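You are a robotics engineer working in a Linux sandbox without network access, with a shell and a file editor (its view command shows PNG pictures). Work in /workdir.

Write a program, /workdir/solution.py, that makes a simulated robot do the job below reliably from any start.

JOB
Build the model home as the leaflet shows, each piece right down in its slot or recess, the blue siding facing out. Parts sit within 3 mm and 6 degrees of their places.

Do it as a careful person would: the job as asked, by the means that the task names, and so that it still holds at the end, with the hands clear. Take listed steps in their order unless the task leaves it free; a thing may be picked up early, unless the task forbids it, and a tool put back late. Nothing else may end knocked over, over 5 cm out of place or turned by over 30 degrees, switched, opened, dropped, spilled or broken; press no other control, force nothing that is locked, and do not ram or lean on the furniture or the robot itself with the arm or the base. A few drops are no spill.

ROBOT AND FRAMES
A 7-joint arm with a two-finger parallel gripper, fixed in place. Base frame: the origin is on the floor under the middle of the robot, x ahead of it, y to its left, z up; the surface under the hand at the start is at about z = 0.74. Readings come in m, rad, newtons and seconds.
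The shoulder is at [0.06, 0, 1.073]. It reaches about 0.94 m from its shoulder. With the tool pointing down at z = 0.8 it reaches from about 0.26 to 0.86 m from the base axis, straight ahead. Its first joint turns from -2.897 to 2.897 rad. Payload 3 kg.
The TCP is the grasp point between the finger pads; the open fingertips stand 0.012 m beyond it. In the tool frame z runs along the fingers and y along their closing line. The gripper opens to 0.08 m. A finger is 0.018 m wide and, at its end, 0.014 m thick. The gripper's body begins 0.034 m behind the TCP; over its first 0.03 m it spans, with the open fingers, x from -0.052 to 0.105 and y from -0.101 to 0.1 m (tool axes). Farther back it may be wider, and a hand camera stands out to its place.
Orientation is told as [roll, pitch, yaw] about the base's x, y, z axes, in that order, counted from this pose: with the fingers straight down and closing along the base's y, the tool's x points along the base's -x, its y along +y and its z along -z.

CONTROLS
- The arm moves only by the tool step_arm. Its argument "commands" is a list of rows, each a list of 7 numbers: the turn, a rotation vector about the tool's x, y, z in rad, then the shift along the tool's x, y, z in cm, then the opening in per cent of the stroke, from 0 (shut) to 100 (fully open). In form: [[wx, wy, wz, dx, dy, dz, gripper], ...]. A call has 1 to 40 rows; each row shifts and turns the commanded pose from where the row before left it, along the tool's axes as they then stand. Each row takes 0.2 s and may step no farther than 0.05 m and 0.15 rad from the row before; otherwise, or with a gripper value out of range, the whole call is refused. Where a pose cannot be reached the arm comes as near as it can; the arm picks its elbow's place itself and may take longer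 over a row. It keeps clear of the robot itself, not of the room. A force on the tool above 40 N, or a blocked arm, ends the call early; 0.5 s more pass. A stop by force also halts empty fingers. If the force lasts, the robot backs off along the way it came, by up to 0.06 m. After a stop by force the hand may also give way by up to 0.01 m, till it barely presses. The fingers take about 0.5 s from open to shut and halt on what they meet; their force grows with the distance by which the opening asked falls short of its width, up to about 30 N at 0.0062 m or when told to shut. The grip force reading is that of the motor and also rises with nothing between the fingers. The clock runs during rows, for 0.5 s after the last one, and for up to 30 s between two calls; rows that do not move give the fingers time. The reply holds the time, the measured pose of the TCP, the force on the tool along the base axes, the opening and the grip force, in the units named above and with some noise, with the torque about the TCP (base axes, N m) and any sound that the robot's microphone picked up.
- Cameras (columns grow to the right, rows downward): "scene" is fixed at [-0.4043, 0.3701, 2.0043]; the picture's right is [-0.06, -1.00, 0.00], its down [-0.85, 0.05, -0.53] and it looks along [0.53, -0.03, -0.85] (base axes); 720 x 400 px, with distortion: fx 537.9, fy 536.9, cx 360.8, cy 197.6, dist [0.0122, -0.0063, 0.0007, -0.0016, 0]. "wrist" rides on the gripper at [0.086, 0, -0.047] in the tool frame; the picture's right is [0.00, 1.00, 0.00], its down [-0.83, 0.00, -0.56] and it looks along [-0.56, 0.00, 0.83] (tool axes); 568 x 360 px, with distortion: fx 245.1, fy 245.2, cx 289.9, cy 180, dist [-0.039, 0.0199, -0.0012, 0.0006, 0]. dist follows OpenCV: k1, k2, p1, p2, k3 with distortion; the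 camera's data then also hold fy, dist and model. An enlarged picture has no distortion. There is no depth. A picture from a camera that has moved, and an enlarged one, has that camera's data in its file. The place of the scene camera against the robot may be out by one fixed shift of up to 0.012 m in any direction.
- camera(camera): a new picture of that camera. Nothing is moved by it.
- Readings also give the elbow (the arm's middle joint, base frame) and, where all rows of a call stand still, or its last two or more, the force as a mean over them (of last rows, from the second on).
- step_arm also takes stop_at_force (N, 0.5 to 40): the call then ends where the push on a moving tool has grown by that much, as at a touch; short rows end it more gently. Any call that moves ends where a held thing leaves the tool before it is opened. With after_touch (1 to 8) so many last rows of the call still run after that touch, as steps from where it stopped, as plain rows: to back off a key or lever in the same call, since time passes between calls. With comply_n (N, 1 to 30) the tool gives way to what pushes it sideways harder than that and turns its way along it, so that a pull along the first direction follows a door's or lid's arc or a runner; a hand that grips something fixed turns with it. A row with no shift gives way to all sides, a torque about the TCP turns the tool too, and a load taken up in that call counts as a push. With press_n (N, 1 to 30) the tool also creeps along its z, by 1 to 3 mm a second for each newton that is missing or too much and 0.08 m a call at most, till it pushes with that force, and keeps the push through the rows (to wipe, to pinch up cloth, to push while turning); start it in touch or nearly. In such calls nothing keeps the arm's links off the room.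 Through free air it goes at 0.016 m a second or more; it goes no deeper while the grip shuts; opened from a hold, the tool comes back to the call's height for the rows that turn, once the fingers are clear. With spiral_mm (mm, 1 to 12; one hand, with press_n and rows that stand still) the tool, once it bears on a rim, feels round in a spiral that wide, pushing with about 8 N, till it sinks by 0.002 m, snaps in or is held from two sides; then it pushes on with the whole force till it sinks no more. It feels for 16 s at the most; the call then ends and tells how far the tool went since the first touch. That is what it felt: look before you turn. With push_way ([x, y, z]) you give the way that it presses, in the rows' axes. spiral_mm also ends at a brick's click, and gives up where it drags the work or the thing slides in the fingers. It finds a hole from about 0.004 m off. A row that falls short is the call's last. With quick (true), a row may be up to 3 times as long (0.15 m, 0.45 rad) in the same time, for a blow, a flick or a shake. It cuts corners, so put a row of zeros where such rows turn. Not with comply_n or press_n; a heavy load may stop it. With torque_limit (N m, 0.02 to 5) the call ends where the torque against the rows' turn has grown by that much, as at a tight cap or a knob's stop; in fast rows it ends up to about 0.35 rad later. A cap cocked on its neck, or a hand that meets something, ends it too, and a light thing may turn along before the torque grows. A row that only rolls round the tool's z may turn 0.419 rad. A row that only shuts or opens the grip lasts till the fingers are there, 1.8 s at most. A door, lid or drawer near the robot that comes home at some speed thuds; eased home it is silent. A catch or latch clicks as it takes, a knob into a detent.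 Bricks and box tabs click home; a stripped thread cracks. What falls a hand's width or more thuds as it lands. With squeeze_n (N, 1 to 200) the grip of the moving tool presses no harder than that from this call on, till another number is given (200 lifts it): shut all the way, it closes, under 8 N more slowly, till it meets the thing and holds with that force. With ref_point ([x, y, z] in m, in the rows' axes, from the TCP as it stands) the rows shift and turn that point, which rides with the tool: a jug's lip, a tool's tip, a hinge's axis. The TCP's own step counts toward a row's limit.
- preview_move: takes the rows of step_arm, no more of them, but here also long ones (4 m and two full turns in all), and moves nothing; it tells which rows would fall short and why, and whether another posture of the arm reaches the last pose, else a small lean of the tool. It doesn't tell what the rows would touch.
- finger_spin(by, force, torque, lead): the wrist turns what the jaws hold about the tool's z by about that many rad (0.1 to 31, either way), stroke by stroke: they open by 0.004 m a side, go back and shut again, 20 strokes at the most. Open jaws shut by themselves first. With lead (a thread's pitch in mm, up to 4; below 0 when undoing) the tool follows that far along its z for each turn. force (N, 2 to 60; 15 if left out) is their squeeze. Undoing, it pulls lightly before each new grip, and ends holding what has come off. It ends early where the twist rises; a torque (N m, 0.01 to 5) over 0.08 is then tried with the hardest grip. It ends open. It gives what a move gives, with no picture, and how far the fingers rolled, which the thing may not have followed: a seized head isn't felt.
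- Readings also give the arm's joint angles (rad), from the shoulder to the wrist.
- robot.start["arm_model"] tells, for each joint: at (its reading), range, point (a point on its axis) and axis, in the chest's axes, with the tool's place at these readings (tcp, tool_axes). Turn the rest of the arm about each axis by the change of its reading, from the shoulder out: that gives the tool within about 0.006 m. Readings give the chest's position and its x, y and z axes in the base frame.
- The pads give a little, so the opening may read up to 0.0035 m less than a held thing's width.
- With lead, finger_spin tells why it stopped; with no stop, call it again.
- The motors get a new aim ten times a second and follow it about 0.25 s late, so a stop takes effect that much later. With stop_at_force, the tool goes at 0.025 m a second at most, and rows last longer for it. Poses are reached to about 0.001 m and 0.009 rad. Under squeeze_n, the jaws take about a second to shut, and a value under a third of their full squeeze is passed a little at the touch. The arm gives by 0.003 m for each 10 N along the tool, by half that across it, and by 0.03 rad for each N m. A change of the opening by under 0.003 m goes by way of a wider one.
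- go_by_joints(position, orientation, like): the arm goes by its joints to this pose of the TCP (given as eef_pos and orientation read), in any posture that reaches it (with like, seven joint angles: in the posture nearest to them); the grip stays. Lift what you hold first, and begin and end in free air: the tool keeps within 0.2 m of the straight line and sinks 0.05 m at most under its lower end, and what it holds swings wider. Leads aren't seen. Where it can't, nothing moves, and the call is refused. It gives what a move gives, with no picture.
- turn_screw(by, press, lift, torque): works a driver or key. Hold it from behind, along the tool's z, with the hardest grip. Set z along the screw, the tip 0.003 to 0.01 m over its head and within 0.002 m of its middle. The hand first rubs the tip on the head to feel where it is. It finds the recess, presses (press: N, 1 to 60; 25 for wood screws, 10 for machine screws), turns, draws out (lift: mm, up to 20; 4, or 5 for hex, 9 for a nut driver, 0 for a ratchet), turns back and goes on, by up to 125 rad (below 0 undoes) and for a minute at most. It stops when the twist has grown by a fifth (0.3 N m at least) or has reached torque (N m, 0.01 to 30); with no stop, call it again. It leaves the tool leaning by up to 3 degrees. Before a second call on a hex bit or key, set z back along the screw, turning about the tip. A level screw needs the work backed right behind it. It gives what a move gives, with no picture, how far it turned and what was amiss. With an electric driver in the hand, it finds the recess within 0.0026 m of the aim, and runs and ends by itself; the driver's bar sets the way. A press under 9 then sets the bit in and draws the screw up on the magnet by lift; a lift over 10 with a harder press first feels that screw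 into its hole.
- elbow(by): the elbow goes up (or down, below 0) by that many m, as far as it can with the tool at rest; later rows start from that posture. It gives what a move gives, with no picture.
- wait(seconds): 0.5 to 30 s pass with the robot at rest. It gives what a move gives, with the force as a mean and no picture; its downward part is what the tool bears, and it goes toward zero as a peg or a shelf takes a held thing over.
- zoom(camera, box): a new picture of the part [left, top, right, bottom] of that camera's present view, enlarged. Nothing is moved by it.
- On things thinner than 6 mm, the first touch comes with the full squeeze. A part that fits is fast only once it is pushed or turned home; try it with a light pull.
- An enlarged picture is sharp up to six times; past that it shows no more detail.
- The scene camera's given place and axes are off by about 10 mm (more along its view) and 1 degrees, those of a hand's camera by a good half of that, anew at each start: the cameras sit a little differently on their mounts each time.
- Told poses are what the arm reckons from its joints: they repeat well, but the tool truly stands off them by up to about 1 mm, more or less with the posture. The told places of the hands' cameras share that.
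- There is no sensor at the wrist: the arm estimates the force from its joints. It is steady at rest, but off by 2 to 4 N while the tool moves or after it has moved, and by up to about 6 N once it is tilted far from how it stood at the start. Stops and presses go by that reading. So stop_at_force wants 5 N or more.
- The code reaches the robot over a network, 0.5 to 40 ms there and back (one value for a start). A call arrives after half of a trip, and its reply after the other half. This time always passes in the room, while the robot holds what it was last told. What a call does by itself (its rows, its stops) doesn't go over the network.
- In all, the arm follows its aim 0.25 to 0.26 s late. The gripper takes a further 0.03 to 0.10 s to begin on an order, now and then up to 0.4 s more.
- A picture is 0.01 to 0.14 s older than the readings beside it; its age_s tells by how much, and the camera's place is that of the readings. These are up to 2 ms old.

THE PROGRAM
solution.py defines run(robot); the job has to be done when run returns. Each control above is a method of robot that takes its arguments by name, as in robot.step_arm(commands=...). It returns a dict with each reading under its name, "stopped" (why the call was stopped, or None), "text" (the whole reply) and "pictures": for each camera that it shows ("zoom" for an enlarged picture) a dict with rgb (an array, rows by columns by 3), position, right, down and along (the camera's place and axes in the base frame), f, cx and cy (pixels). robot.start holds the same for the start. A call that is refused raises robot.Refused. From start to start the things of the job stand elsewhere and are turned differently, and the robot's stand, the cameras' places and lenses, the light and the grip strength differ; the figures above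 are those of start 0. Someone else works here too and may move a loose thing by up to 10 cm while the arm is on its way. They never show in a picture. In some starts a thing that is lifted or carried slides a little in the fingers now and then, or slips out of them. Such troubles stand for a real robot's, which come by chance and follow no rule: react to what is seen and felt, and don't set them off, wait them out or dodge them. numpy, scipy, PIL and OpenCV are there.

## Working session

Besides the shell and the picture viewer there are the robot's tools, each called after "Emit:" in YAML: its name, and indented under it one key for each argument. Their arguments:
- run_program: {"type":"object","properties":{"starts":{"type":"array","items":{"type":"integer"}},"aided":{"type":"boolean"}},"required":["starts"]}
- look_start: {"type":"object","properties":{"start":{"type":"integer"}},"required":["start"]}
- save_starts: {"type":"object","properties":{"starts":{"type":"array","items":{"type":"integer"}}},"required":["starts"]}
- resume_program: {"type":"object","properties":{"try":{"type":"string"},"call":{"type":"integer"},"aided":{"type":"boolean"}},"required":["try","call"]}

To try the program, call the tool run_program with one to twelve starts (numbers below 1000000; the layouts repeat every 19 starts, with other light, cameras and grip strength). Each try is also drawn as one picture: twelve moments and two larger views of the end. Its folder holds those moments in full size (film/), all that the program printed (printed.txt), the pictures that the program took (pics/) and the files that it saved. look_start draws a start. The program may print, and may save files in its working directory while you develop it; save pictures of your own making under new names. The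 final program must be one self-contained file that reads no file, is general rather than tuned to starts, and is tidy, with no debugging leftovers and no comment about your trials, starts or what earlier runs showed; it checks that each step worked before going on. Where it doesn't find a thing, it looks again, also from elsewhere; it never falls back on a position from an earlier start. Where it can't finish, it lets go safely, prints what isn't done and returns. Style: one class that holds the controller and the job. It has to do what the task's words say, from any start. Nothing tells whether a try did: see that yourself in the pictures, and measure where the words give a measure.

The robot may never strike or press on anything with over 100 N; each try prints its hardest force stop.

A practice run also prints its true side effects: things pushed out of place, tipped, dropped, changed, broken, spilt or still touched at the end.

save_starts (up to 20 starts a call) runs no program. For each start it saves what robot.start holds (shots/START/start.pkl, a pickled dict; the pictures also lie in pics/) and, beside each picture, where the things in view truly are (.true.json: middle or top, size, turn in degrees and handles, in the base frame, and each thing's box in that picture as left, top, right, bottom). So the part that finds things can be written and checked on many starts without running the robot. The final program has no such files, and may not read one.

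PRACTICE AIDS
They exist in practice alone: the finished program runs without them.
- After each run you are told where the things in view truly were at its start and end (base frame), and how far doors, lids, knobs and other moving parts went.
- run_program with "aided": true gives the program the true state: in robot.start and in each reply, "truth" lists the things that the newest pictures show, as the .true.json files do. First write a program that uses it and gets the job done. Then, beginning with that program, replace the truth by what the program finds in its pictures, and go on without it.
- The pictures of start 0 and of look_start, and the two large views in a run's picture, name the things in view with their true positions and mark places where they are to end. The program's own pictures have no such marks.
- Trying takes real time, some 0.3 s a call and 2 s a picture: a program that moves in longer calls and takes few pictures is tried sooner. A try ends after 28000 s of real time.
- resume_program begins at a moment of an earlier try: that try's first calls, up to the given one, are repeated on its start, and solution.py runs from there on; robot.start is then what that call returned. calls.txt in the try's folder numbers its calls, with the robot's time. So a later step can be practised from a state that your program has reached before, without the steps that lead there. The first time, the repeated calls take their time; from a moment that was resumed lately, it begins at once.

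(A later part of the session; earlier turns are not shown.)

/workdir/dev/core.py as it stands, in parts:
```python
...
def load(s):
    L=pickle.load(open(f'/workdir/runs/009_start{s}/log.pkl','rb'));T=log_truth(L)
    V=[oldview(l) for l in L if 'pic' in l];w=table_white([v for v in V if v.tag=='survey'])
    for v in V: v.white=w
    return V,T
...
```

```bash
cd /workdir; cat dev/src/50_builder.py
```

```text
# ---------------------------------------------------------------- the controller and the job

LINK_RADIUS = 62.0
ROOMY = 9.0
CLEAR, SURE, LIKELY = 1.65, 1.4, 1.15

# The doubt in a pose's three shifts and three turns.
ON_TABLE = (4, 4, 0.6, 0.004, 0.004, 0.1)
ANYHOW = (3, 3, 3, 0.1, 0.1, 0.1)
AS_EXAMINED = (1, 1, 0.1, 0.002, 0.002, 0.02)
AS_SIGHTED = (1, 1, 0.6, 0.0015, 0.0015, 0.005)
IN_FINGERS = (0.8, 0.7, 2.5, 0.004, 0.04, 0.006)

# Where to try a piece's place, one time after another: along and across the finger pads.
FEELERS = ((0, 0), (-0.8, 0), (1.3, 0.9), (-1.3, -0.9), (1.3, -0.9), (-1.3, 0.9), (3, 0), (-3, 0))
HOVER = 90.0

# How to bend a way at its middle: outward from the shoulder, to the left and up.
DETOURS = (None, (-100, 0, 70), (-40, -120, 40), (-40, 120, 40), (-200, 0, 140), (-80, -220, 80), (-80, 220, 80))


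class Setback(Exception):
    """A step did not work out and has to be tried anew."""


class Impasse(Exception):
    """The job cannot be finished."""


def is_lying(piece, pose):
    return piece.name in SMALL and pose is not None and pose[2, 2] < 0.7


def no_plan():
    return Record(merit=-np.inf, hold=None, rest=None)


class Builder:
    """Moves the arm, keeps track of where everything is and builds the home."""

    def __init__(self, robot):
        self.robot = robot
        self.arm = arm_from(robot.start)
        self.read(robot.start)
        self.aim, self.opening = self.tool, 80.0
        self.wrist = robot.start['pictures']['wrist']
        self.told_mount = inverse(self.tool) @ self.told_pose(self.wrist)
        self.mount, self.bias = np.eye(4), np.zeros(3)
        self.white = np.float32([-0.06, 0.06, 5.28])
        self.plot = self.rack = self.leaflet = self.table_top = self.table_room = None
        self.house, self.plot_lost, self.rack_proven = PLOT, False, False
        self.held = self.grip = self.traced = self.held_width = None
        self.centres = []  # where, across the pads, the camera saw the middle of each piece that went in
        self.pieces = [Record(step=step, name=name, body=SHAPES[name], home=home, aside=aside, slot=None,
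                              pose=None, refuge=None, guesses=[], trail=[], tried=[],
                              racked=name in WALLS, felt_home=False, placed=False)
                       for step, (name, home, aside) in enumerate(BUILD)]
        for name, slot in IN_RACK:
            next(piece for piece in self.pieces if piece.name == name and piece.slot is None).slot = slot

    # ------------------------------------------------------------ moving

    def read(self, reply):
        self.tool = twist(1000 * np.array(reply['eef_pos']))
        self.tool[:3, :3] = Rotation.from_euler('xyz', reply['orientation']).as_matrix() * (-1, 1, -1)
        self.joints = np.array(reply['joint angles'])
        self.width = 1000 * reply['width']
        self.force = np.array(reply['force'])
        self.stopped = reply['stopped']

    def rows(self, commands, **options):
        """Runs rows of a turn and a shift in mm, with the present opening."""
        commands = [[*map(float, row[:3]), *(float(mm) / 10 for mm in row[3:]), self.opening / 0.8] for row in commands]
        self.read(self.robot.step_arm(commands=commands, **options))

    def glide(self, goal, pace=25.0, **options):
        """Moves the tool straight to a pose, so many mm a row. True if nothing stopped it."""
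        way, turn = (goal - self.aim)[:3, 3], turn_of(inverse(self.aim) @ goal)
        count = int(np.clip(np.ceil(max(np.linalg.norm(way) / pace, np.linalg.norm(turn) / 0.1)), 1, 39))
        commands = [[*turn / count, *way / count @ (self.aim @ twist(turn=turn * k / count))[:3, :3]]
                    for k in range(count)]
        self.rows(commands + [[0] * 6], **options)
        if not self.stopped:
            self.aim = goal
        elif options and np.linalg.norm(turn) < 0.02:
            self.aim = at(*unit(way) * (unit(way) @ (self.tool - goal)[:3, 3])) @ goal
        else:
            self.aim = self.tool
        return not self.stopped

    def reach(self, goal, pace=25.0):
        """Glides through free air and takes out any miss beyond the arm's own coarseness."""
        for _ in range(3):
            if not self.glide(goal, pace):
                return False
            miss, turn = (goal - self.tool)[:3, 3], turn_of(inverse(goal) @ self.tool)
            if np.hypot(*miss[:2]) < 1.0 and abs(miss[2]) < 1.5 and np.linalg.norm(turn) < 0.012:
                return True
            self.aim = self.tool
        return np.linalg.norm(miss) < 3.0

    def set_fingers(self, opening):
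        self.opening = float(np.clip(opening, 0, 80))
        self.rows([[0] * 6] * 2)

    def hop(self, joints):
        """Goes to a posture by the joints, or else straight to its tool pose."""
        goal = forward(self.arm, joints)[0]
        angles = Rotation.from_matrix(goal[:3, :3] * (-1, 1, -1)).as_euler('xyz')
        try:
            self.read(self.robot.go_by_joints(position=(goal[:3, 3] / 1000).tolist(), orientation=angles.tolist(),
                                              like=joints.tolist()))
            self.aim = self.tool if self.stopped else goal
            return not self.stopped
        except self.robot.Refused:
            return self.reach(goal)

    def obstacles(self, without=None, ahead=False):
        """Everything known to stand on the table, as (shape, pose) pairs; ahead: at that piece's turn."""
        things = [(PLOT, self.plot), (RACK, self.rack), self.leaflet or (None, None)]
        for piece in self.pieces:
            if piece is not without and piece is not self.held:
                built = piece.placed or (ahead and piece.step < without.step)
                things.append((piece.body, self.plot @ piece.home if built else piece.pose))
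        return [thing for thing in things if thing[1] is not None]

    def room(self, joints, obstacles):
        """How much room the hand, what it holds and the forearm have in a posture."""
        tool = forward(self.arm, joints)[0]
        points = [PALM.hull[::3], fingers(round(max(self.opening, self.width))).hull[::6]]
        if self.held:
            points.append(apply(self.grip, self.held.body.hull[::2]))
        return min(clearance(apply(tool, np.concatenate(points)), obstacles),
                   clearance(link_points(self.arm, joints), obstacles, 60 + LINK_RADIUS) - LINK_RADIUS)

    def routes(self, goal):
        """Ways to a pose, the lowest and most direct first: a pose to rise to, and postures to pass from there."""
        final, lowest = posture(self.arm, goal), min(self.aim[2, 3], goal[2, 3])
        rises = (0, 15, 30, 50, 70, 95, 120, 150, 190, 240, 300, 380) if final is not None else ()
        for detour, rise in itertools.product(DETOURS, rises):
            start, end = (at(z=max(lowest + rise - pose[2, 3], 0)) @ pose for pose in (self.aim, goal))
            first, last = follow(self.arm, start, self.joints), follow(self.arm, end, final)
            if first is None:
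                start, first = self.aim, self.joints
            stops = [first, last]
            if detour and last is not None:
                middle = forward(self.arm, (first + last) / 2)[0]
                bend = apply(at(yaw=heading(middle[:3, 3])), detour)
                stops.insert(1, settle(self.arm, at(*bend) @ middle, (first + last) / 2))
            if all(joints is not None for joints in stops):
                yield start, stops

    def travel(self, goal):
        """Brings the tool to a pose: up as far as need be, across by the joints, and down."""
        obstacles, best = self.obstacles() + [TABLE_TOP], (0, None, None)
        for start, stops in self.routes(goal):
            room = min(self.room(joints, obstacles) for joints in stepping(stops, 0.05))
            best = best_of([best, (room - 0.5 * len(stops), start, stops)])
            if room > 22:
                break
        room, start, stops = best
        if room < 5:
            raise Setback('there is no free way for the arm')
        arrived = start[2, 3] - self.aim[2, 3] < 1 or self.glide(start)
        for joints in stepping(stops, (0.6, 0.5, 1, 0.7, 1, 1, 2.2))[1:]:
            arrived = arrived and self.hop(joints)
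        if not (arrived and (np.allclose(self.aim[:3, 3], goal[:3, 3], atol=0.5) or self.reach(goal))):
            raise Setback(f'the arm was stopped on its way ({self.stopped})')

    # ------------------------------------------------------------ looking

    @staticmethod
    def told_pose(picture):
        pose = twist(1000 * np.array(picture['position']))
        pose[:3, :3] = Rotation.from_matrix(np.array([picture[k] for k in ('right', 'down', 'along')]).T).as_matrix()
        return pose

    def place_camera(self, view):
        """Gives a view its camera's and tool's pose as they are best known."""
        view.told = at(*-self.bias) @ view.reported
        view.camera, view.tool = view.told @ self.mount, view.told @ inverse(self.told_mount)
        view.screens = [(fingers(round(view.width), 3), view.tool), (PALM_ALONE, view.tool)]
        view.white = self.white
        return view

    def photograph(self, box):
        picture = self.robot.zoom(camera='wrist', box=[float(side) for side in box])['pictures']['zoom']
        rgb = np.ascontiguousarray(picture['rgb'][..., :3])
        return self.place_camera(Record(
            rgb=rgb, image=np.log(np.float32(rgb) + 25), focal=picture['f'], maps={}, width=self.width,
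            centre=np.array([picture['cx'], picture['cy']]), reported=self.told_pose(picture), reading=self.tool))

    def look(self, points, margin=10.0):
        """A picture enlarged on some points, with so many mm around them."""
        lens = Record(camera=self.tool @ self.told_mount @ self.mount, focal=self.wrist['f'],
                      centre=np.array([self.wrist['cx'], self.wrist['cy']]))
        size = np.array(self.wrist['rgb'].shape[1::-1], float)
        pixels, spare = project(lens, points), margin * scale(lens, points.mean(0))
        low, high = np.clip(pixels.min(0) - spare, 0, size), np.clip(pixels.max(0) + spare, 0, size)
        half = size / 2 * np.clip(((high - low) / size).max(), 0.2, 1)
        middle = np.clip((low + high) / 2, half, size - half)
        return self.photograph([*(middle - half), *(middle + half)])

    def vantage(self, point, distance, yaw, tilt=0.0, slant=0.42):
        """The tool pose that puts the camera so far from a point, which it sees this far off the fingers' line."""
        pose = hand_pose((0, 0, 0), yaw, tilt)
        eye = (self.told_mount @ self.mount)[:3, 3]
        return at(*(point - apply(pose, eye + distance * np.array([-np.sin(slant), 0, np.cos(slant)])))) @ pose

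    def go_and_face(self, point, distance, yaws, tilts=(0.0, 0.2, -0.2, 0.4, 0.6), slant=0.42):
        """Goes to the first free vantage on a point among some yaws; returns that yaw, or None."""
        obstacles = self.obstacles() + [TABLE_TOP]
        for farther, yaw, tilt in itertools.product((0, 70, 150), yaws, tilts):
            goal = self.vantage(point, distance + farther, yaw, tilt, slant)
            joints = posture(self.arm, goal)
            if joints is not None and self.room(joints, obstacles) > 30:
                self.travel(goal)
                return yaw
        return None

    def survey(self, offset=0.0):
        """Pictures of all the table within reach, from high up."""
        self.set_fingers(80)
        angles = np.radians([-40, -10, 20, 50, 80]) + offset
        if heading(self.tool[:3, 3]) > angles.mean():
            angles = angles[::-1]
        views = []
        self.reach(at(z=max(0, TABLE + 400 - self.aim[2, 3])) @ self.aim)
        for angle in angles:
            self.travel(hand_pose(polar(430, angle, TABLE + 460), angle, -0.2))
            views += [self.photograph((142, top, 426, top + 180)) for top in (0, 140)]
        return views

    def free_spots(self, others, spacing, middle=(400, 100), reach=900):
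        """Spots on the table around a point, within the arm's reach and beside the other things."""
        spots = np.array([*middle[:2], TABLE]) + lattice(reach, spacing)
        spots = spots[charted(self.table_top, spots) & (np.linalg.norm((spots - SHOULDER)[:, :2], axis=1) < 980)]
        for other, pose in others:
            local = apply(inverse(pose), spots)[:, :2]
            spots = spots[~((local > other.low[:2] - 5) & (local < other.high[:2] + 5)).all(1)]
        return spots

    def grounded(self, spots):
        """The points on the table, the plot or the rack that lie under some spots."""
        spots = spots * (1, 1, 0) + TABLE * UP
        for body, pose in filter(is_fixture, self.obstacles()):
            for level in (LAWN, RACK_TOP, FLOOR):
                probes = apply(inverse(pose), spots) * (1, 1, 0) + (level - 0.5) * UP
                spots[gaps(body.planes, probes).min(1) < 0, 2] = TABLE + level
        return spots

    def search_table(self, body, poses, views, others, *area, anywhere=False):
        """The distinct poses in which the views may show a body beside the others, the likeliest first.

        The body is looked for on the table; anywhere means on the plot and the rack as well.
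        """
        beside = [thing for thing in others if not (anywhere and is_fixture(thing))]
        spots, found = self.free_spots(beside, 1.5 * grain(body), *area), []
        for score, pose in search(body, poses, views, [], self.grounded(spots) if anywhere else spots):
            distinct = all(apart(body.middle, pose, other) > 25 for other in found)
            if score > 0.3 and distinct and clearance(apply(pose, body.hull), filter(is_fixture, beside)) > -2:
                found.append(pose)
        return found

    def look_around(self, pose, body):
        """A picture from high up of a body and of all the places to which it may have been moved."""
        middle, reach = apply(pose, body.middle), 110 + body.radius
        self.go_and_face(middle, 380, heading(middle) + np.array([0, 0.8, -0.8]))
        return self.look(middle + lattice(reach, reach), 0)

    def find_plot(self, views):
        """Finds the plot, and on it learns how the camera really sits on the hand."""
        for guess in self.search_table(PLOT, turns(PLOT), views, [])[:2]:
            middle, close = apply(guess, (0, 0, FLOOR)), []
            angle = heading(middle)
            self.note('guess', None, guess, clearest(PLOT, guess, views, 1), '')
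            pairs = self.find_leaflet(angle)
            for turn, tilt, slant, aside in ((-1.5, 0, 0.45, 0), (0, -0.15, 0.7, -70), (0, 0.5, 0.4, 0),
                                             (0, -0.15, 0.7, 70), (1.5, 0, 0.45, 0)):
                point = middle + aside * np.array([-np.sin(angle), np.cos(angle), 0])
                if self.go_and_face(point, 290, [angle + k * turn for k in (1, 0.7, 0.4)], [tilt], slant) is not None:
                    close.append(self.look(middle + lattice(110, 110), 0))
< truncated lines 283-654 >
...el = piece.pose @ inverse(poses[side]), TABLE + RACK_FLOOR * (piece.name in WALLS and not side)
        return side, standing(frame, level) if abs(frame[2, 3] - level) < 3.5 and frame[2, 2] > 0.995 else None

    def pick(self, piece, plan):
        """Takes a piece up, and checks that it is between the fingers."""
        body, hold, (side, frame) = piece.body, plan.hold, self.footing(piece)
        if hold is None:
            raise Setback('there is no way to take hold of it')
        if frame is not None:
            piece.pose = frame @ resting_poses(piece.name)[side]
        grasp = piece.pose @ plan.like @ hold.pose
        piece.tried.append(grasp)
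        rise = apply(piece.pose, body.corners)[:, 2].max() - apply(grasp, fingers(0).corners)[:, 2].min()
        self.travel(at(z=rise + 25) @ grasp)
        self.set_fingers(hold.opening)
        view, screens = self.look(apply(piece.pose, body.corners)), self.obstacles(piece)
        share, pose = confirm(body, piece.pose, view, screens)
        self.note('pick', piece, pose, [view], '%.2f merit %.1f tilt %.2f side %d%s final %s' % (share, plan.merit, np.arccos(min(1, -grasp[2, 2])), side, '?' * (frame is None), plan.rest is None))
        if share < 0.4:
            raise Setback('it has moved')
        piece.pose = pose @ plan.like
        self.close_on(piece, hold, rise)
        if piece.racked:
            piece.racked, racks = False, [pose @ at(yaw=turn) @ inverse(piece.slot) for turn in (0, np.pi)]
            self.put_rack(standing(min(racks, key=lambda rack: apart(RACK.corners, rack, self.rack))), proven=True)
        if piece.refuge is None:
            self.table_room = without_blot(self.table_room, piece.pose[:3, 3], body.radius + 45)
        if piece.refuge is None or apart(body.corners, piece.pose, self.plot @ piece.home) > 25:
            piece.refuge = piece.pose
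        self.sight_held()
        self.glide(at(z=18) @ self.aim, 4)
        self.check_grip()

    def close_on(self, piece, hold, rise):
        """Lowers the open fingers about a piece and shuts them. For a flat wall they first feel for the ground."""
        grasp = piece.pose @ hold.pose
        if self.reach(at(z=rise + 8) @ grasp):
            self.glide(grasp, 4, stop_at_force=8)
        if np.linalg.norm((self.tool - grasp)[:3, 3]) > 2.5:
            self.glide(at(z=rise + 25) @ self.aim)
            raise Setback('the hand met something')
        if piece.name in WALLS and hold.width > TAB:
            self.glide(at(z=-3.5) @ grasp, 0.5, stop_at_force=5)
            self.glide(at(z=self.tool[2, 3] - self.aim[2, 3] + 0.3) @ self.aim)
        self.set_fingers(0)
        self.note('grasp', piece, piece.pose, [], '%.1f z %.1f' % (self.width, (self.tool - grasp)[2, 3]))
        if not -3.5 - hold.give < self.width - hold.width < 1.5:
            self.set_fingers(hold.opening)
            self.glide(at(z=rise + 25) @ self.aim)
            raise Setback('the fingers missed it')
        off = inverse(self.tool) @ grasp
        off[1, 3] = np.median(self.centres or 0)
        self.grip = twist(off[:3, 3], turn_of(off) * (0, 1, 0)) @ inverse(hold.pose)
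        self.held, self.held_width, self.traced, piece.felt_home = piece, self.width, None, False

    def dropped(self):
        return self.width < self.held_width - 2.5

    def check_grip(self):
        if self.dropped():
            raise Setback('it slipped out of the fingers')

    def over(self, place, rise, shift=(0, 0)):
        """The tool pose that has the held piece so high above a place, shifted along and across the pads."""
        tool = at(z=rise) @ place @ inverse(self.grip)
        return at(*(tool @ self.pads())[:3, :2] @ shift) @ tool

    def height_over(self, place):
        return (self.tool @ self.grip - place)[2, 3]

    def take_aim(self):
        """Looks at the held piece and at the plot below it."""
        self.sight_held()
        if not self.sight_plot():
            self.plot_lost = True
            raise Setback('the plot has been moved')

    def push_down(self, place, force):
        """Lowers the held piece gently till it bears on something; returns its height over the place."""
        self.glide(at(z=-self.height_over(place) - 2 - force / 3) @ self.aim, 0.7, stop_at_force=force)
        self.note('down', self.held, self.tool @ self.grip, [], '%.1f %s' % (self.height_over(place), bool(self.stopped)))
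        self.check_grip()
        return self.height_over(place)

    def gauge(self, floor):
        """Stands a held wall on a floor for a moment, which levels it and tells how low it hangs."""
        self.reach(self.over(floor, 10), 4)
        height = self.push_down(floor, 6)
        self.note('gauge', self.held, self.tool @ self.grip, [], round(height, 1))
        if abs(height) > 1:
            self.grip = at(*-height * UP @ self.tool[:3, :3]) @ self.grip
        self.glide(at(z=5) @ self.aim, 3)

    def slide_in(self, place, depth, shift, aside):
        """Dips one corner of a wall's tab into its slot, draws it to the slot's end and lowers the rest."""
        half = foot(self.held.body)[:, 0].max()
        way = 1 if aside @ place[:2, 0] + 0.5 * shift[0] >= 0 else -1
        tipped = twist((way * half, 0, 0), (0, way * (0.02 + 3.5 / half), 0)) @ at(-way * half)
        entry, end = (place @ at(way * k * (1.7 + half / 80 + 0.6 * abs(shift[0]))) @ tipped for k in (-1.1, 0.7))
        self.reach(self.over(entry, depth + 3, (0, shift[1])), 3)
        self.note('entry', self.held, self.tool @ self.grip, [], shift)
        if self.glide(self.over(entry, depth - 4.5, (0, shift[1])), 0.7, stop_at_force=6):
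            self.glide(self.over(end, depth - 4.5), 0.7, stop_at_force=6)
            self.note('end', self.held, self.tool @ self.grip, [], '%s %s' % (bool(self.stopped), self.force))
            drawn = inverse(place @ tipped) @ self.tool @ self.grip
            self.glide(self.over(place @ at(drawn[0, 3] - 0.5 * way), depth - 6), 0.7, stop_at_force=8)

    def feel_in(self, place, depth, shift):
        """Lowers the held piece onto its place. On the rim, one that stands firmly feels round for the opening."""
        self.reach(self.over(place, depth + 3, shift), 3)
        self.note('entry', self.held, self.tool @ self.grip, [], shift)
        if self.push_down(place, 5) > 0.3 * depth and self.held.name in SMALL - {'tree'}:
            self.rows([[0] * 6] * 2, press_n=10, spiral_mm=3, push_way=(-UP @ self.tool[:3, :3]).tolist())
            self.aim = self.tool
            self.note('spiral', self.held, self.tool @ self.grip, [], '%.1f %s' % (self.height_over(place), self.force))

    def insert(self, place, depth, aside, take_aim):
        """Brings the held piece down into a place, which is asked for anew after each look.

        After some tries, partly in will do: let go, the piece settles or can be gripped afresh.
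        The roof has play between the walls and is simply set down on them.
        """
        wall, long = self.held.name in WALLS and place()[2, 2] > 0.9, self.held.body.radius > 120
        for attempt, shift in enumerate(FEELERS):
            take_aim()
            if wall and not attempt:
                self.gauge(at(*aside, depth) @ place())
            if wall and (attempt or long):
                self.slide_in(place(), depth, shift, aside)
            else:
                self.feel_in(place(), depth, shift)
            entered, enough = self.height_over(place()) < depth - 0.5, (0.3 if attempt < 3 else 0.7) * depth
            if self.held.name == 'roof' or (entered and self.push_down(place(), 12) < enough):
                return
            self.glide(at(z=max(depth + 8 - self.height_over(place()), 3)) @ self.aim, 3)
        raise Setback('it does not go into its place')

    def place(self):
        """Sets the held piece down in its place and lets go."""
        piece = self.held
        depth, aside = DEPTHS[piece.name], self.plot[:2, :2] @ piece.aside
        headroom = max(self.shaft(self.over(self.plot @ piece.home, 0))[0], HOVER / 2)
        rise = min(max(self.house.high[2] - piece.home[2, 3], depth) + 24, headroom)
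        self.travel(self.over(at(*aside) @ self.plot @ piece.home, rise))
        self.take_aim()
        approach = at(*aside) @ self.plot @ piece.home
        self.reach(self.over(approach, rise))
        if not self.glide(self.over(approach, depth + 14), 5, stop_at_force=8):
            self.check_grip()
            raise Setback('it met something above its place')
        self.insert(lambda: self.plot @ piece.home, depth, aside, self.take_aim)
        piece.felt_home = self.height_over(self.plot @ piece.home) < min(0.3 * depth, 2)
        self.centres.append(self.pads()[1, 3])
        self.let_go()

    def seated(self, piece):
        """Whether a piece, as just seen, is right down in its place and the right way round.

        The arm feels depth more finely than the camera sees it, so a piece felt to go home may look less exact.
        """
        if apart(piece.body.middle, piece.pose, self.plot @ piece.home) > 20:
            return False
        self.sight_plot()
        off, like = inverse(self.plot @ piece.home) @ piece.pose, LIKE_TURNS.get(piece.name, 1)
        lift, shift = apply(off, foot(piece.body))[:, 2].max(), np.linalg.norm(off[:2, 3])
        self.note('inspect', piece, piece.pose, [], 'lift %.1f shift %.1f tilt %.1f' % (lift, shift, np.degrees(np.arccos(min(1, off[2, 2])))))
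        down = lift < 4.5 and off[2, 2] > 0.99 if piece.felt_home else lift < 2.3 and off[2, 2] > 0.997
        leeway = min(1.7 + 0.3 * len(piece.tried), 3) if piece.name == 'roof' else 3
        return down and shift < leeway and abs(wrap(like * yaw_of(off))) < 0.3 * like

    def set_down(self, place):
        """Stands the held piece on the table or in a spare slot, and lets go."""
        self.travel(self.over(place, 35))
        if self.held.name in WALLS and abs(place[2, 1]) < 0.06:
            self.insert(lambda: place, TAB, 6 * place[:2, 1], self.sight_held)
        else:
            self.sight_held()
            self.reach(self.over(place, 16), 5)
            self.push_down(place, 8)
        self.let_go()

    def let_go(self):
        piece, self.held = self.held, None
        piece.pose = self.tool @ self.grip
        rise = apply(piece.pose, piece.body.corners)[:, 2].max() - apply(self.tool, fingers(0).corners)[:, 2].min()
        self.glide(at(z=min(self.tool[2, 3] - self.aim[2, 3], 4)) @ self.aim)
        self.set_fingers(self.held_width + 8)
        self.glide(at(z=rise + 25) @ self.aim, 8)

    def recover(self):
        """After a setback: marks where a lost piece may have fallen or puts a held one back; finds a moved plot."""
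        piece = self.held
        if piece:
            self.glide(at(z=30) @ self.aim, 6)
            if self.dropped():
                start, end = piece.pose, self.tool @ self.grip
                count = int(np.linalg.norm((end - start)[:2, 3]) / 160 + 1.5)
                spots = self.grounded(np.linspace(end[:3, 3], start[:3, 3], count))
                piece.trail = [at(*spot, yaw_of(end)) for spot in spots]
                piece.pose, piece.guesses, self.held = piece.trail[0], [start], None
                piece.body = LOOSE_WALLS.get(piece.name, piece.body)
            else:
                self.set_down(piece.refuge)
        if self.plot_lost:
            self.find_plot_again()
            self.plot_lost = False

    # ------------------------------------------------------------ the job

    def get_bearings(self):
        """Finds the table, the plot, the leaflet and the pieces."""
        for offset in (0.0, 0.26):
            views = self.survey(offset)
            self.white = np.float32(np.median(table_tones(views), 0))
            self.table_top, self.table_room = chart_table([self.place_camera(view) for view in views])
            if self.find_plot(views):
                self.table_top, self.table_room = chart_table([self.place_camera(view) for view in views])
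                return self.find_pieces(views)
        raise Impasse('the plot was not found')

    def move_aside(self, piece):
        """Moves a piece to a rest where it will be easy to take hold of. True once that is done."""
        plan = self.plan_rest(piece)
        if plan.hold:
            self.pick(piece, plan)
            self.set_down(plan.rest)
        return True

    def install(self, piece):
        """Takes a piece one carry further toward its place. True once it is seen to sit there."""
        if self.seated(piece):
            piece.placed = True
            self.house = assembled(PLOT, [(other.body, other.home) for other in self.pieces if other.placed], 5)
            return True
        plan = self.plan(piece)
        blocker = None if plan.hold else self.blocker(piece)
        if blocker:
            self.persist(self.move_aside, blocker)
        else:
            self.pick(piece, plan)
            if plan.rest is None:
                self.place()
            else:
                self.set_down(plan.rest)
        return False

    def persist(self, step, piece):
        """Looks at a piece and does a step with it, again and again till the step says that it is done."""
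        for _ in range(20):
            try:
                self.recover()
                self.locate(piece)
                if step(piece):
                    return
            except Setback as setback:
                print(f'{piece.name}: {setback}')
        raise Impasse(f'the {piece.name} could not be put in its place')

    def build(self):
        """Puts all pieces in place in the leaflet's order. What the walls would hem in is moved before they go up."""
        self.get_bearings()
        first_wall = next(piece for piece in self.pieces if piece.name in WALLS)
        for piece in self.pieces:
            for later in self.pieces[piece.step:] if piece is first_wall else ():
                if later.name not in WALLS and later.pose is not None and self.hemmed_in(later):
                    self.persist(self.move_aside, later)
            self.persist(self.install, piece)

    def retire(self):
        """Puts down what is still held, takes the hand clear and says what isn't done."""
        if self.held:
            try:
                self.plot_lost = False
                self.recover()
            except Setback:
                self.glide(at(z=TABLE - self.aim[2, 3]) @ self.aim, 15, stop_at_force=6)
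                self.let_go()
        self.glide(at(z=max(0, TABLE + 260 - self.aim[2, 3])) @ self.aim)
        missing = [piece.name for piece in self.pieces if not piece.placed]
        print('Not in place: ' + ', '.join(missing) if missing else 'The model home is built.')


def run(robot):
    builder = Builder(robot)
    try:
        builder.build()
    except (Impasse, Setback, robot.Refused) as trouble:
        print(f'Stopped: {trouble}')
    finally:
        builder.retire()
```

```bash
cd /workdir; sed -n 283,500p dev/src/50_builder.py; ls shots; ls shots/0 shots/0/pics; python3 -c "
import json;print(json.dumps(json.load(open('/workdir/shots/0/pics/000_scene.true.json')))[:900])"
```

```text
            self.learn_told_mount(views + close)
            close += clearest(PLOT, guess, views, 2)
            mount, plot, used = calibrate([self.place_camera(view) for view in close], guess)
            self.note('calibrate', None, plot, close, used)
            if used >= 4:
                self.mount, self.plot = mount, standing(plot)
                self.leaflet = leaning_board(triangulate(*map(self.place_camera, pairs)), angle) or self.leaflet
                return True
        return False

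    def learn_told_mount(self, views):
        """Relates the camera's told poses, which are the finer ones, to the tool's readings."""
        slopes = np.concatenate([np.c_[view.reading[:3, :3], np.eye(3)] for view in views])
        offsets = np.concatenate([(view.reported - view.reading)[:3, 3] for view in views])
        shift, self.bias = np.linalg.lstsq(slopes, offsets, rcond=None)[0].reshape(2, 3)
        turn = Rotation.from_matrix([(inverse(view.reading) @ view.reported)[:3, :3] for view in views]).mean()
        self.told_mount = twist(shift, turn.as_rotvec())

    def find_leaflet(self, angle):
        """Measures the leaflet's stand, the one tall thing near the plot, from a pair of pictures."""
        self.leaflet = None
        for tilt, radius in ((0.45, 480), (0.3, 580)):
            pair = []
            for side in (-45, 45):
                self.travel(hand_pose(polar(radius, angle + side / radius, TABLE + 430), angle, tilt))
                pair.append(self.photograph((85, 20, 483, 272)))
            self.leaflet = leaning_board(triangulate(*pair), angle)
            if self.leaflet:
                break
        return pair

    def find_pieces(self, views):
        """Gives the rack and every piece its likeliest places in the survey."""
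        for rack in self.search_rack(views)[:1]:
            self.put_rack(rack)
        for name in ('roof', 'bed', 'tree', 'porch', 'sofa', 'steps', 'bathtub', 'kitchen counter'):
            for piece in (piece for piece in self.pieces if piece.name == name):
                piece.pose, *piece.guesses = self.search_piece(piece, views)[:3] or [None]

    def search_rack(self, views, *area):
        body = assembled(RACK, [(piece.body, piece.slot) for piece in self.pieces if piece.racked], 8)
        poses = self.search_table(body, turns(body), views, [(PLOT, self.plot)], *area)[:2]
        return [pose @ at(yaw=flip) for pose in poses for flip in (0, np.pi)]

    def put_rack(self, rack, proven=False):
        """Notes where the rack and the walls in it are; proven if a wall has just been gripped in its slot."""
        self.rack, self.rack_proven = rack, proven
        for piece in self.pieces:
            if piece.racked:
                piece.pose = rack @ piece.slot

    def search_piece(self, piece, views, *area, fallen=False):
        poses = attitudes(piece.name, fallen)
        return self.search_table(piece.body, poses, views, self.obstacles(piece), *area, anywhere=fallen)

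    def sightings(self, piece, views, *area):
        """The poses in which the views may show a piece: in its rack, standing on the table, or fallen."""
        for rack in self.search_rack(views, *area)[:3] if piece.racked else ():
            self.put_rack(rack)
            yield piece.pose
        if not piece.trail:
            yield from self.search_piece(piece, views, *area)[:3]
        if piece.trail or not area:
            yield from self.search_piece(piece, views, *area, fallen=True)[:3]

    def likely_poses(self, piece):
        """Where a piece may be: where it was, near there or along the way it was carried, as surveyed, or anywhere."""
        last = piece.pose
        if last is not None:
            yield last
            for pose in piece.trail or [self.rack if piece.racked else last]:
                view = self.look_around(pose, RACK if piece.racked else piece.body)
                yield from self.sightings(piece, [view], pose[:3, 3], 130)
        yield from piece.guesses
        yield from self.sightings(piece, self.survey(0.26))

    def view_twice(self, body, pose, screens):
        """Close pictures of a body from two sides on which little hides it."""
        middle, skin = apply(pose, body.middle), apply(pose, body.skin[::5])
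        distance, views = 190 + 0.6 * body.radius, []

        def drawback(yaw):
            eye = (self.vantage(middle, distance, yaw) @ self.told_mount)[:3, 3]
            unseen = np.any([hidden(*screen, eye, skin) for screen in screens], 0).mean()
            return abs(wrap(yaw - heading(middle))) + 6 * unseen

        yaws = sorted(yaw_of(pose) + QUARTER * np.arange(4), key=drawback)
        for _ in range(2):
            taken = self.go_and_face(middle, distance, yaws)
            if taken is not None:
                views.append(self.look(apply(pose, body.corners), 20))
                yaws = [yaw for yaw in yaws if abs(np.sin(yaw - taken)) > 0.6] + [taken + 0.5, taken - 0.5]
        return views

    def possible(self, body, pose, others):
        """Whether a pose leaves a body above the ground, and most of it clear of the other pieces."""
        points = apply(pose, body.hull)
        ground, inside = self.grounded(points)[:, 2], np.zeros(len(points), bool)
        for other, there in itertools.filterfalse(is_fixture, others):
            inside |= gaps(other.planes, apply(inverse(there), points)).min(1) < 2.5
        return inside.mean() < 0.45 and np.percentile(ground - 8 * (ground > TABLE) - points[:, 2], 93) < 5

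    def match(self, piece, guess, views, screens):
        """How surely the views show a piece near a guessed pose, and its pose in them.

        Unless it clearly stands as guessed, it is also tried on its other sides and leaning.
        """
        body, middle = piece.body, apply(guess, piece.body.middle)

        def judged(pose, play, doubt):
            pose = fit(body, pose, views, screens, play, reaches=(1.5, 1.2, 0.9, 0.9))
            if not self.possible(body, pose, screens):
                return 0, pose
            if piece.name in SIDED:
                pose = right_way_round(body, pose, views, screens)
            merit = likeness(body, pose, views, screens) * min(1, exposed(body, pose, views, screens) / 0.4) - doubt
            if is_lying(piece, pose) and not (piece.trail or is_lying(piece, guess)):
                merit -= 0.2
            if apart(body.middle, pose, self.plot @ piece.home) < 6:
                merit += 0.25 * (piece.felt_home + (piece.name in WALLS))
            elif piece.racked and self.rack_proven and not piece.tried and apart(body.middle, pose, piece.pose) < 6:
                merit += 0.2
            return merit, pose

        flips = [guess] + ([] if piece.name in LIKE_TURNS else [swivelled(guess, middle, np.pi * UP)])
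        matches = [judged(climb(body, pose, views, screens, 3, 0.7), ON_TABLE, 0) for pose in flips]
        if best_of(matches)[0] < CLEAR:
            if piece.name in SMALL or piece.trail:
                spots = self.grounded(middle + lattice(9 * grain(body), 1.5 * grain(body)))
                for _, pose in search(body, attitudes(piece.name, True), views, screens, spots)[:6]:
                    matches.append(judged(climb(body, pose, views, screens, 1.5, 0.7), ON_TABLE, 0.05))
            likeliest = [pose for _, pose in sorted(matches, key=lambda match: -match[0])]
            for pose in [guess] + likeliest[:4 if piece.trail else 1]:
                blur = max(grain(body), 2.8) if piece.trail else 2.8
                matches.append(judged(climb(body, pose, views, screens, blur, 0.7, 3, pose[:3, :3].T), ANYHOW, 0.08))
        self.note('examine', piece, best_of(matches)[1], views, ' '.join('%.2f' % m[0] for m in matches))
        return best_of(matches)

    def examine(self, piece, guess):
        """Takes a close look at where a piece may be; returns how surely it is there, and its pose."""
        screens = self.obstacles(piece)
        views = self.view_twice(piece.body, guess, screens)
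        return self.match(piece, guess, views, screens) if views else (0, guess)

    def locate(self, piece):
        """Makes sure of where a piece is, going through its likely poses until one is beyond doubt."""
        best, seen, middle = (0, None), [], piece.body.middle
        for guess in self.likely_poses(piece):
            if all(apart(piece.body.corners, guess, other) > 5 for other in seen):
                merit, pose = self.examine(piece, guess)
                if merit > 0.9 and apart(middle, pose, guess) > 15:
                    merit, pose = self.examine(piece, pose)
                seen.append(pose)
                best = best_of([best, (merit, pose)])
                if merit > SURE:
                    break
        if best[0] < LIKELY:
            raise Impasse(f'the {piece.name} was not found')
        piece.pose, piece.trail = best[1], []

    def sight_plot(self):
        """Corrects the plot's pose from a picture; False if that shows the plot to be elsewhere."""
        view, start = self.look(apply(self.plot, self.house.corners), 0), self.plot
        screens = [(piece.body, view.tool @ self.grip if piece is self.held else piece.pose)
                   for piece in self.pieces if not piece.placed and piece.pose is not None]
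        if visible_edges(self.house, start, view, screens).weights.sum() < 25:
            return True
        matches = []
        for guess, doubt in ((start, 0), (climb(self.house, start, [view], screens, 3, 0.75), 0.08)):
            pose = fit(self.house, guess, [view], screens, AS_SIGHTED, reaches=(1.8, 1.2, 0.9, 0.9))
            matches.append((support(self.house, pose, [view], screens, least=25) - doubt, pose))
        merit, pose = best_of(matches)
        self.note('plot', None, pose, [view], ' '.join('%.2f' % m[0] for m in matches))
        if merit > 0.4:
            self.plot = standing(pose)
        return merit > 0.4

    def find_plot_again(self):
        """Finds the plot at or near where it was."""
        last, beside = self.plot, [self.leaflet] if self.leaflet else []
        moved_to = self.search_table(self.house, turns(PLOT), [self.look_around(last, PLOT)], beside, last[:3, 3], 130)
        for self.plot in moved_to[:2] + [last]:
            middle = apply(self.plot, self.house.middle)
            yaws = heading(middle) + np.array([0, 0.8, -0.8])
            if self.go_and_face(middle, 300, yaws) is not None and self.sight_plot():
                return
        raise Impasse('the plot was not found again')

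    def pads(self):
        """A frame in the tool's, at the held piece's middle: along the finger pads, across them and up."""
        frame = at(*apply(self.grip, self.held.body.middle))
        along = unit(np.cross((0, 1, 0), UP @ self.tool[:3, :3]))
        frame[:3, :3] = np.c_[along, (0, 1, 0), np.cross(along, (0, 1, 0))]
        return frame

    def sight_held(self):
        """Checks that the piece is still held, sees how it lies across the pads and follows a slide down them."""
        self.check_grip()
        body, screens = self.held.body, self.obstacles()
        points = apply(self.grip, body.hull)
        view = self.look(apply(self.tool, points[points[:, 0] < 85]), 11)
        slide = slide_since(self.traced, view, screens) if self.traced else 0
        self.grip = at(*-slide * UP @ view.tool[:3, :3]) @ self.grip
        pose, frame = view.tool @ self.grip, view.tool @ self.pads()
        seen = fit(body, pose, [view], screens, IN_FINGERS, frame, reaches=(1.8, 1.4, 1.0, 0.7, 0.7))
        share = support(body, seen, [view], screens, 0.5)
        self.note('held', self.held, seen, [view], '%.2f' % share)
        self.note('slid', self.held, seen, [], round(slide, 1)) if slide else 0
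        if share > 0.42:
            self.grip = nudged(self.grip, self.pads(), step_to(pose, seen, frame) * (0, 1, 0, 0, 0, 1))
        if slide or not self.traced:
            self.traced = trace(body, seen, view, screens)

    # ------------------------------------------------------------ picking and placing

    def shaft(self, tool):
        """How high the arm can move straight above a tool pose (0: not enough), and its postures at both ends."""
        for rise in (HOVER, HOVER / 2):
0
1
10
11
12
13
14
15
16
17
18
2
3
4
5
6
7
8
9
shots/0:
pics
start.pkl

shots/0/pics:
000_scene.json
000_scene.png
000_scene.true.json
000_wrist.json
000_wrist.png
000_wrist.true.json
{"time_s": 0.0, "things": [{"name": "model plot", "centre": [0.399, 0.366, 0.754], "size": [0.32, 0.194, 0.028], "yaw": 143.0, "tilt": 0, "foot_top_z": [0.74, 0.768], "box": [279, 139, 401, 252]}, {"name": "model door wall", "centre": [0.2, 0.527, 0.78], "size": [0.28, 0.006, 0.066], "yaw": 44.0, "tilt": 0, "foot_top_z": [0.746, 0.813], "box": [243, 215, 323, 293]}, {"name": "model window wall", "centre": [0.171, 0.557, 0.78], "size": [0.28, 0.006, 0.066], "yaw": 44.0, "tilt": 0, "foot_top_z": [0.746, 0.813], "box": [231, 225, 312, 304]}, {"name": "model end wall", "centre": [0.059, 0.566, 0.78], "size": [0.107, 0.006, 0.066], "yaw": 44.0, "tilt": 0, "foot_top_z": [0.746, 0.813], "box": [248, 288, 283, 326]}, {"name": "model end wall", "centre": [0.167, 0.67, 0.78], "size": [0.107, 0.006, 0.066], "yaw": 44.0, "tilt": 0, "foot_top_z": [0.746, 0.813], "box": [208, 250, 242, 287]}, {"name":
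```

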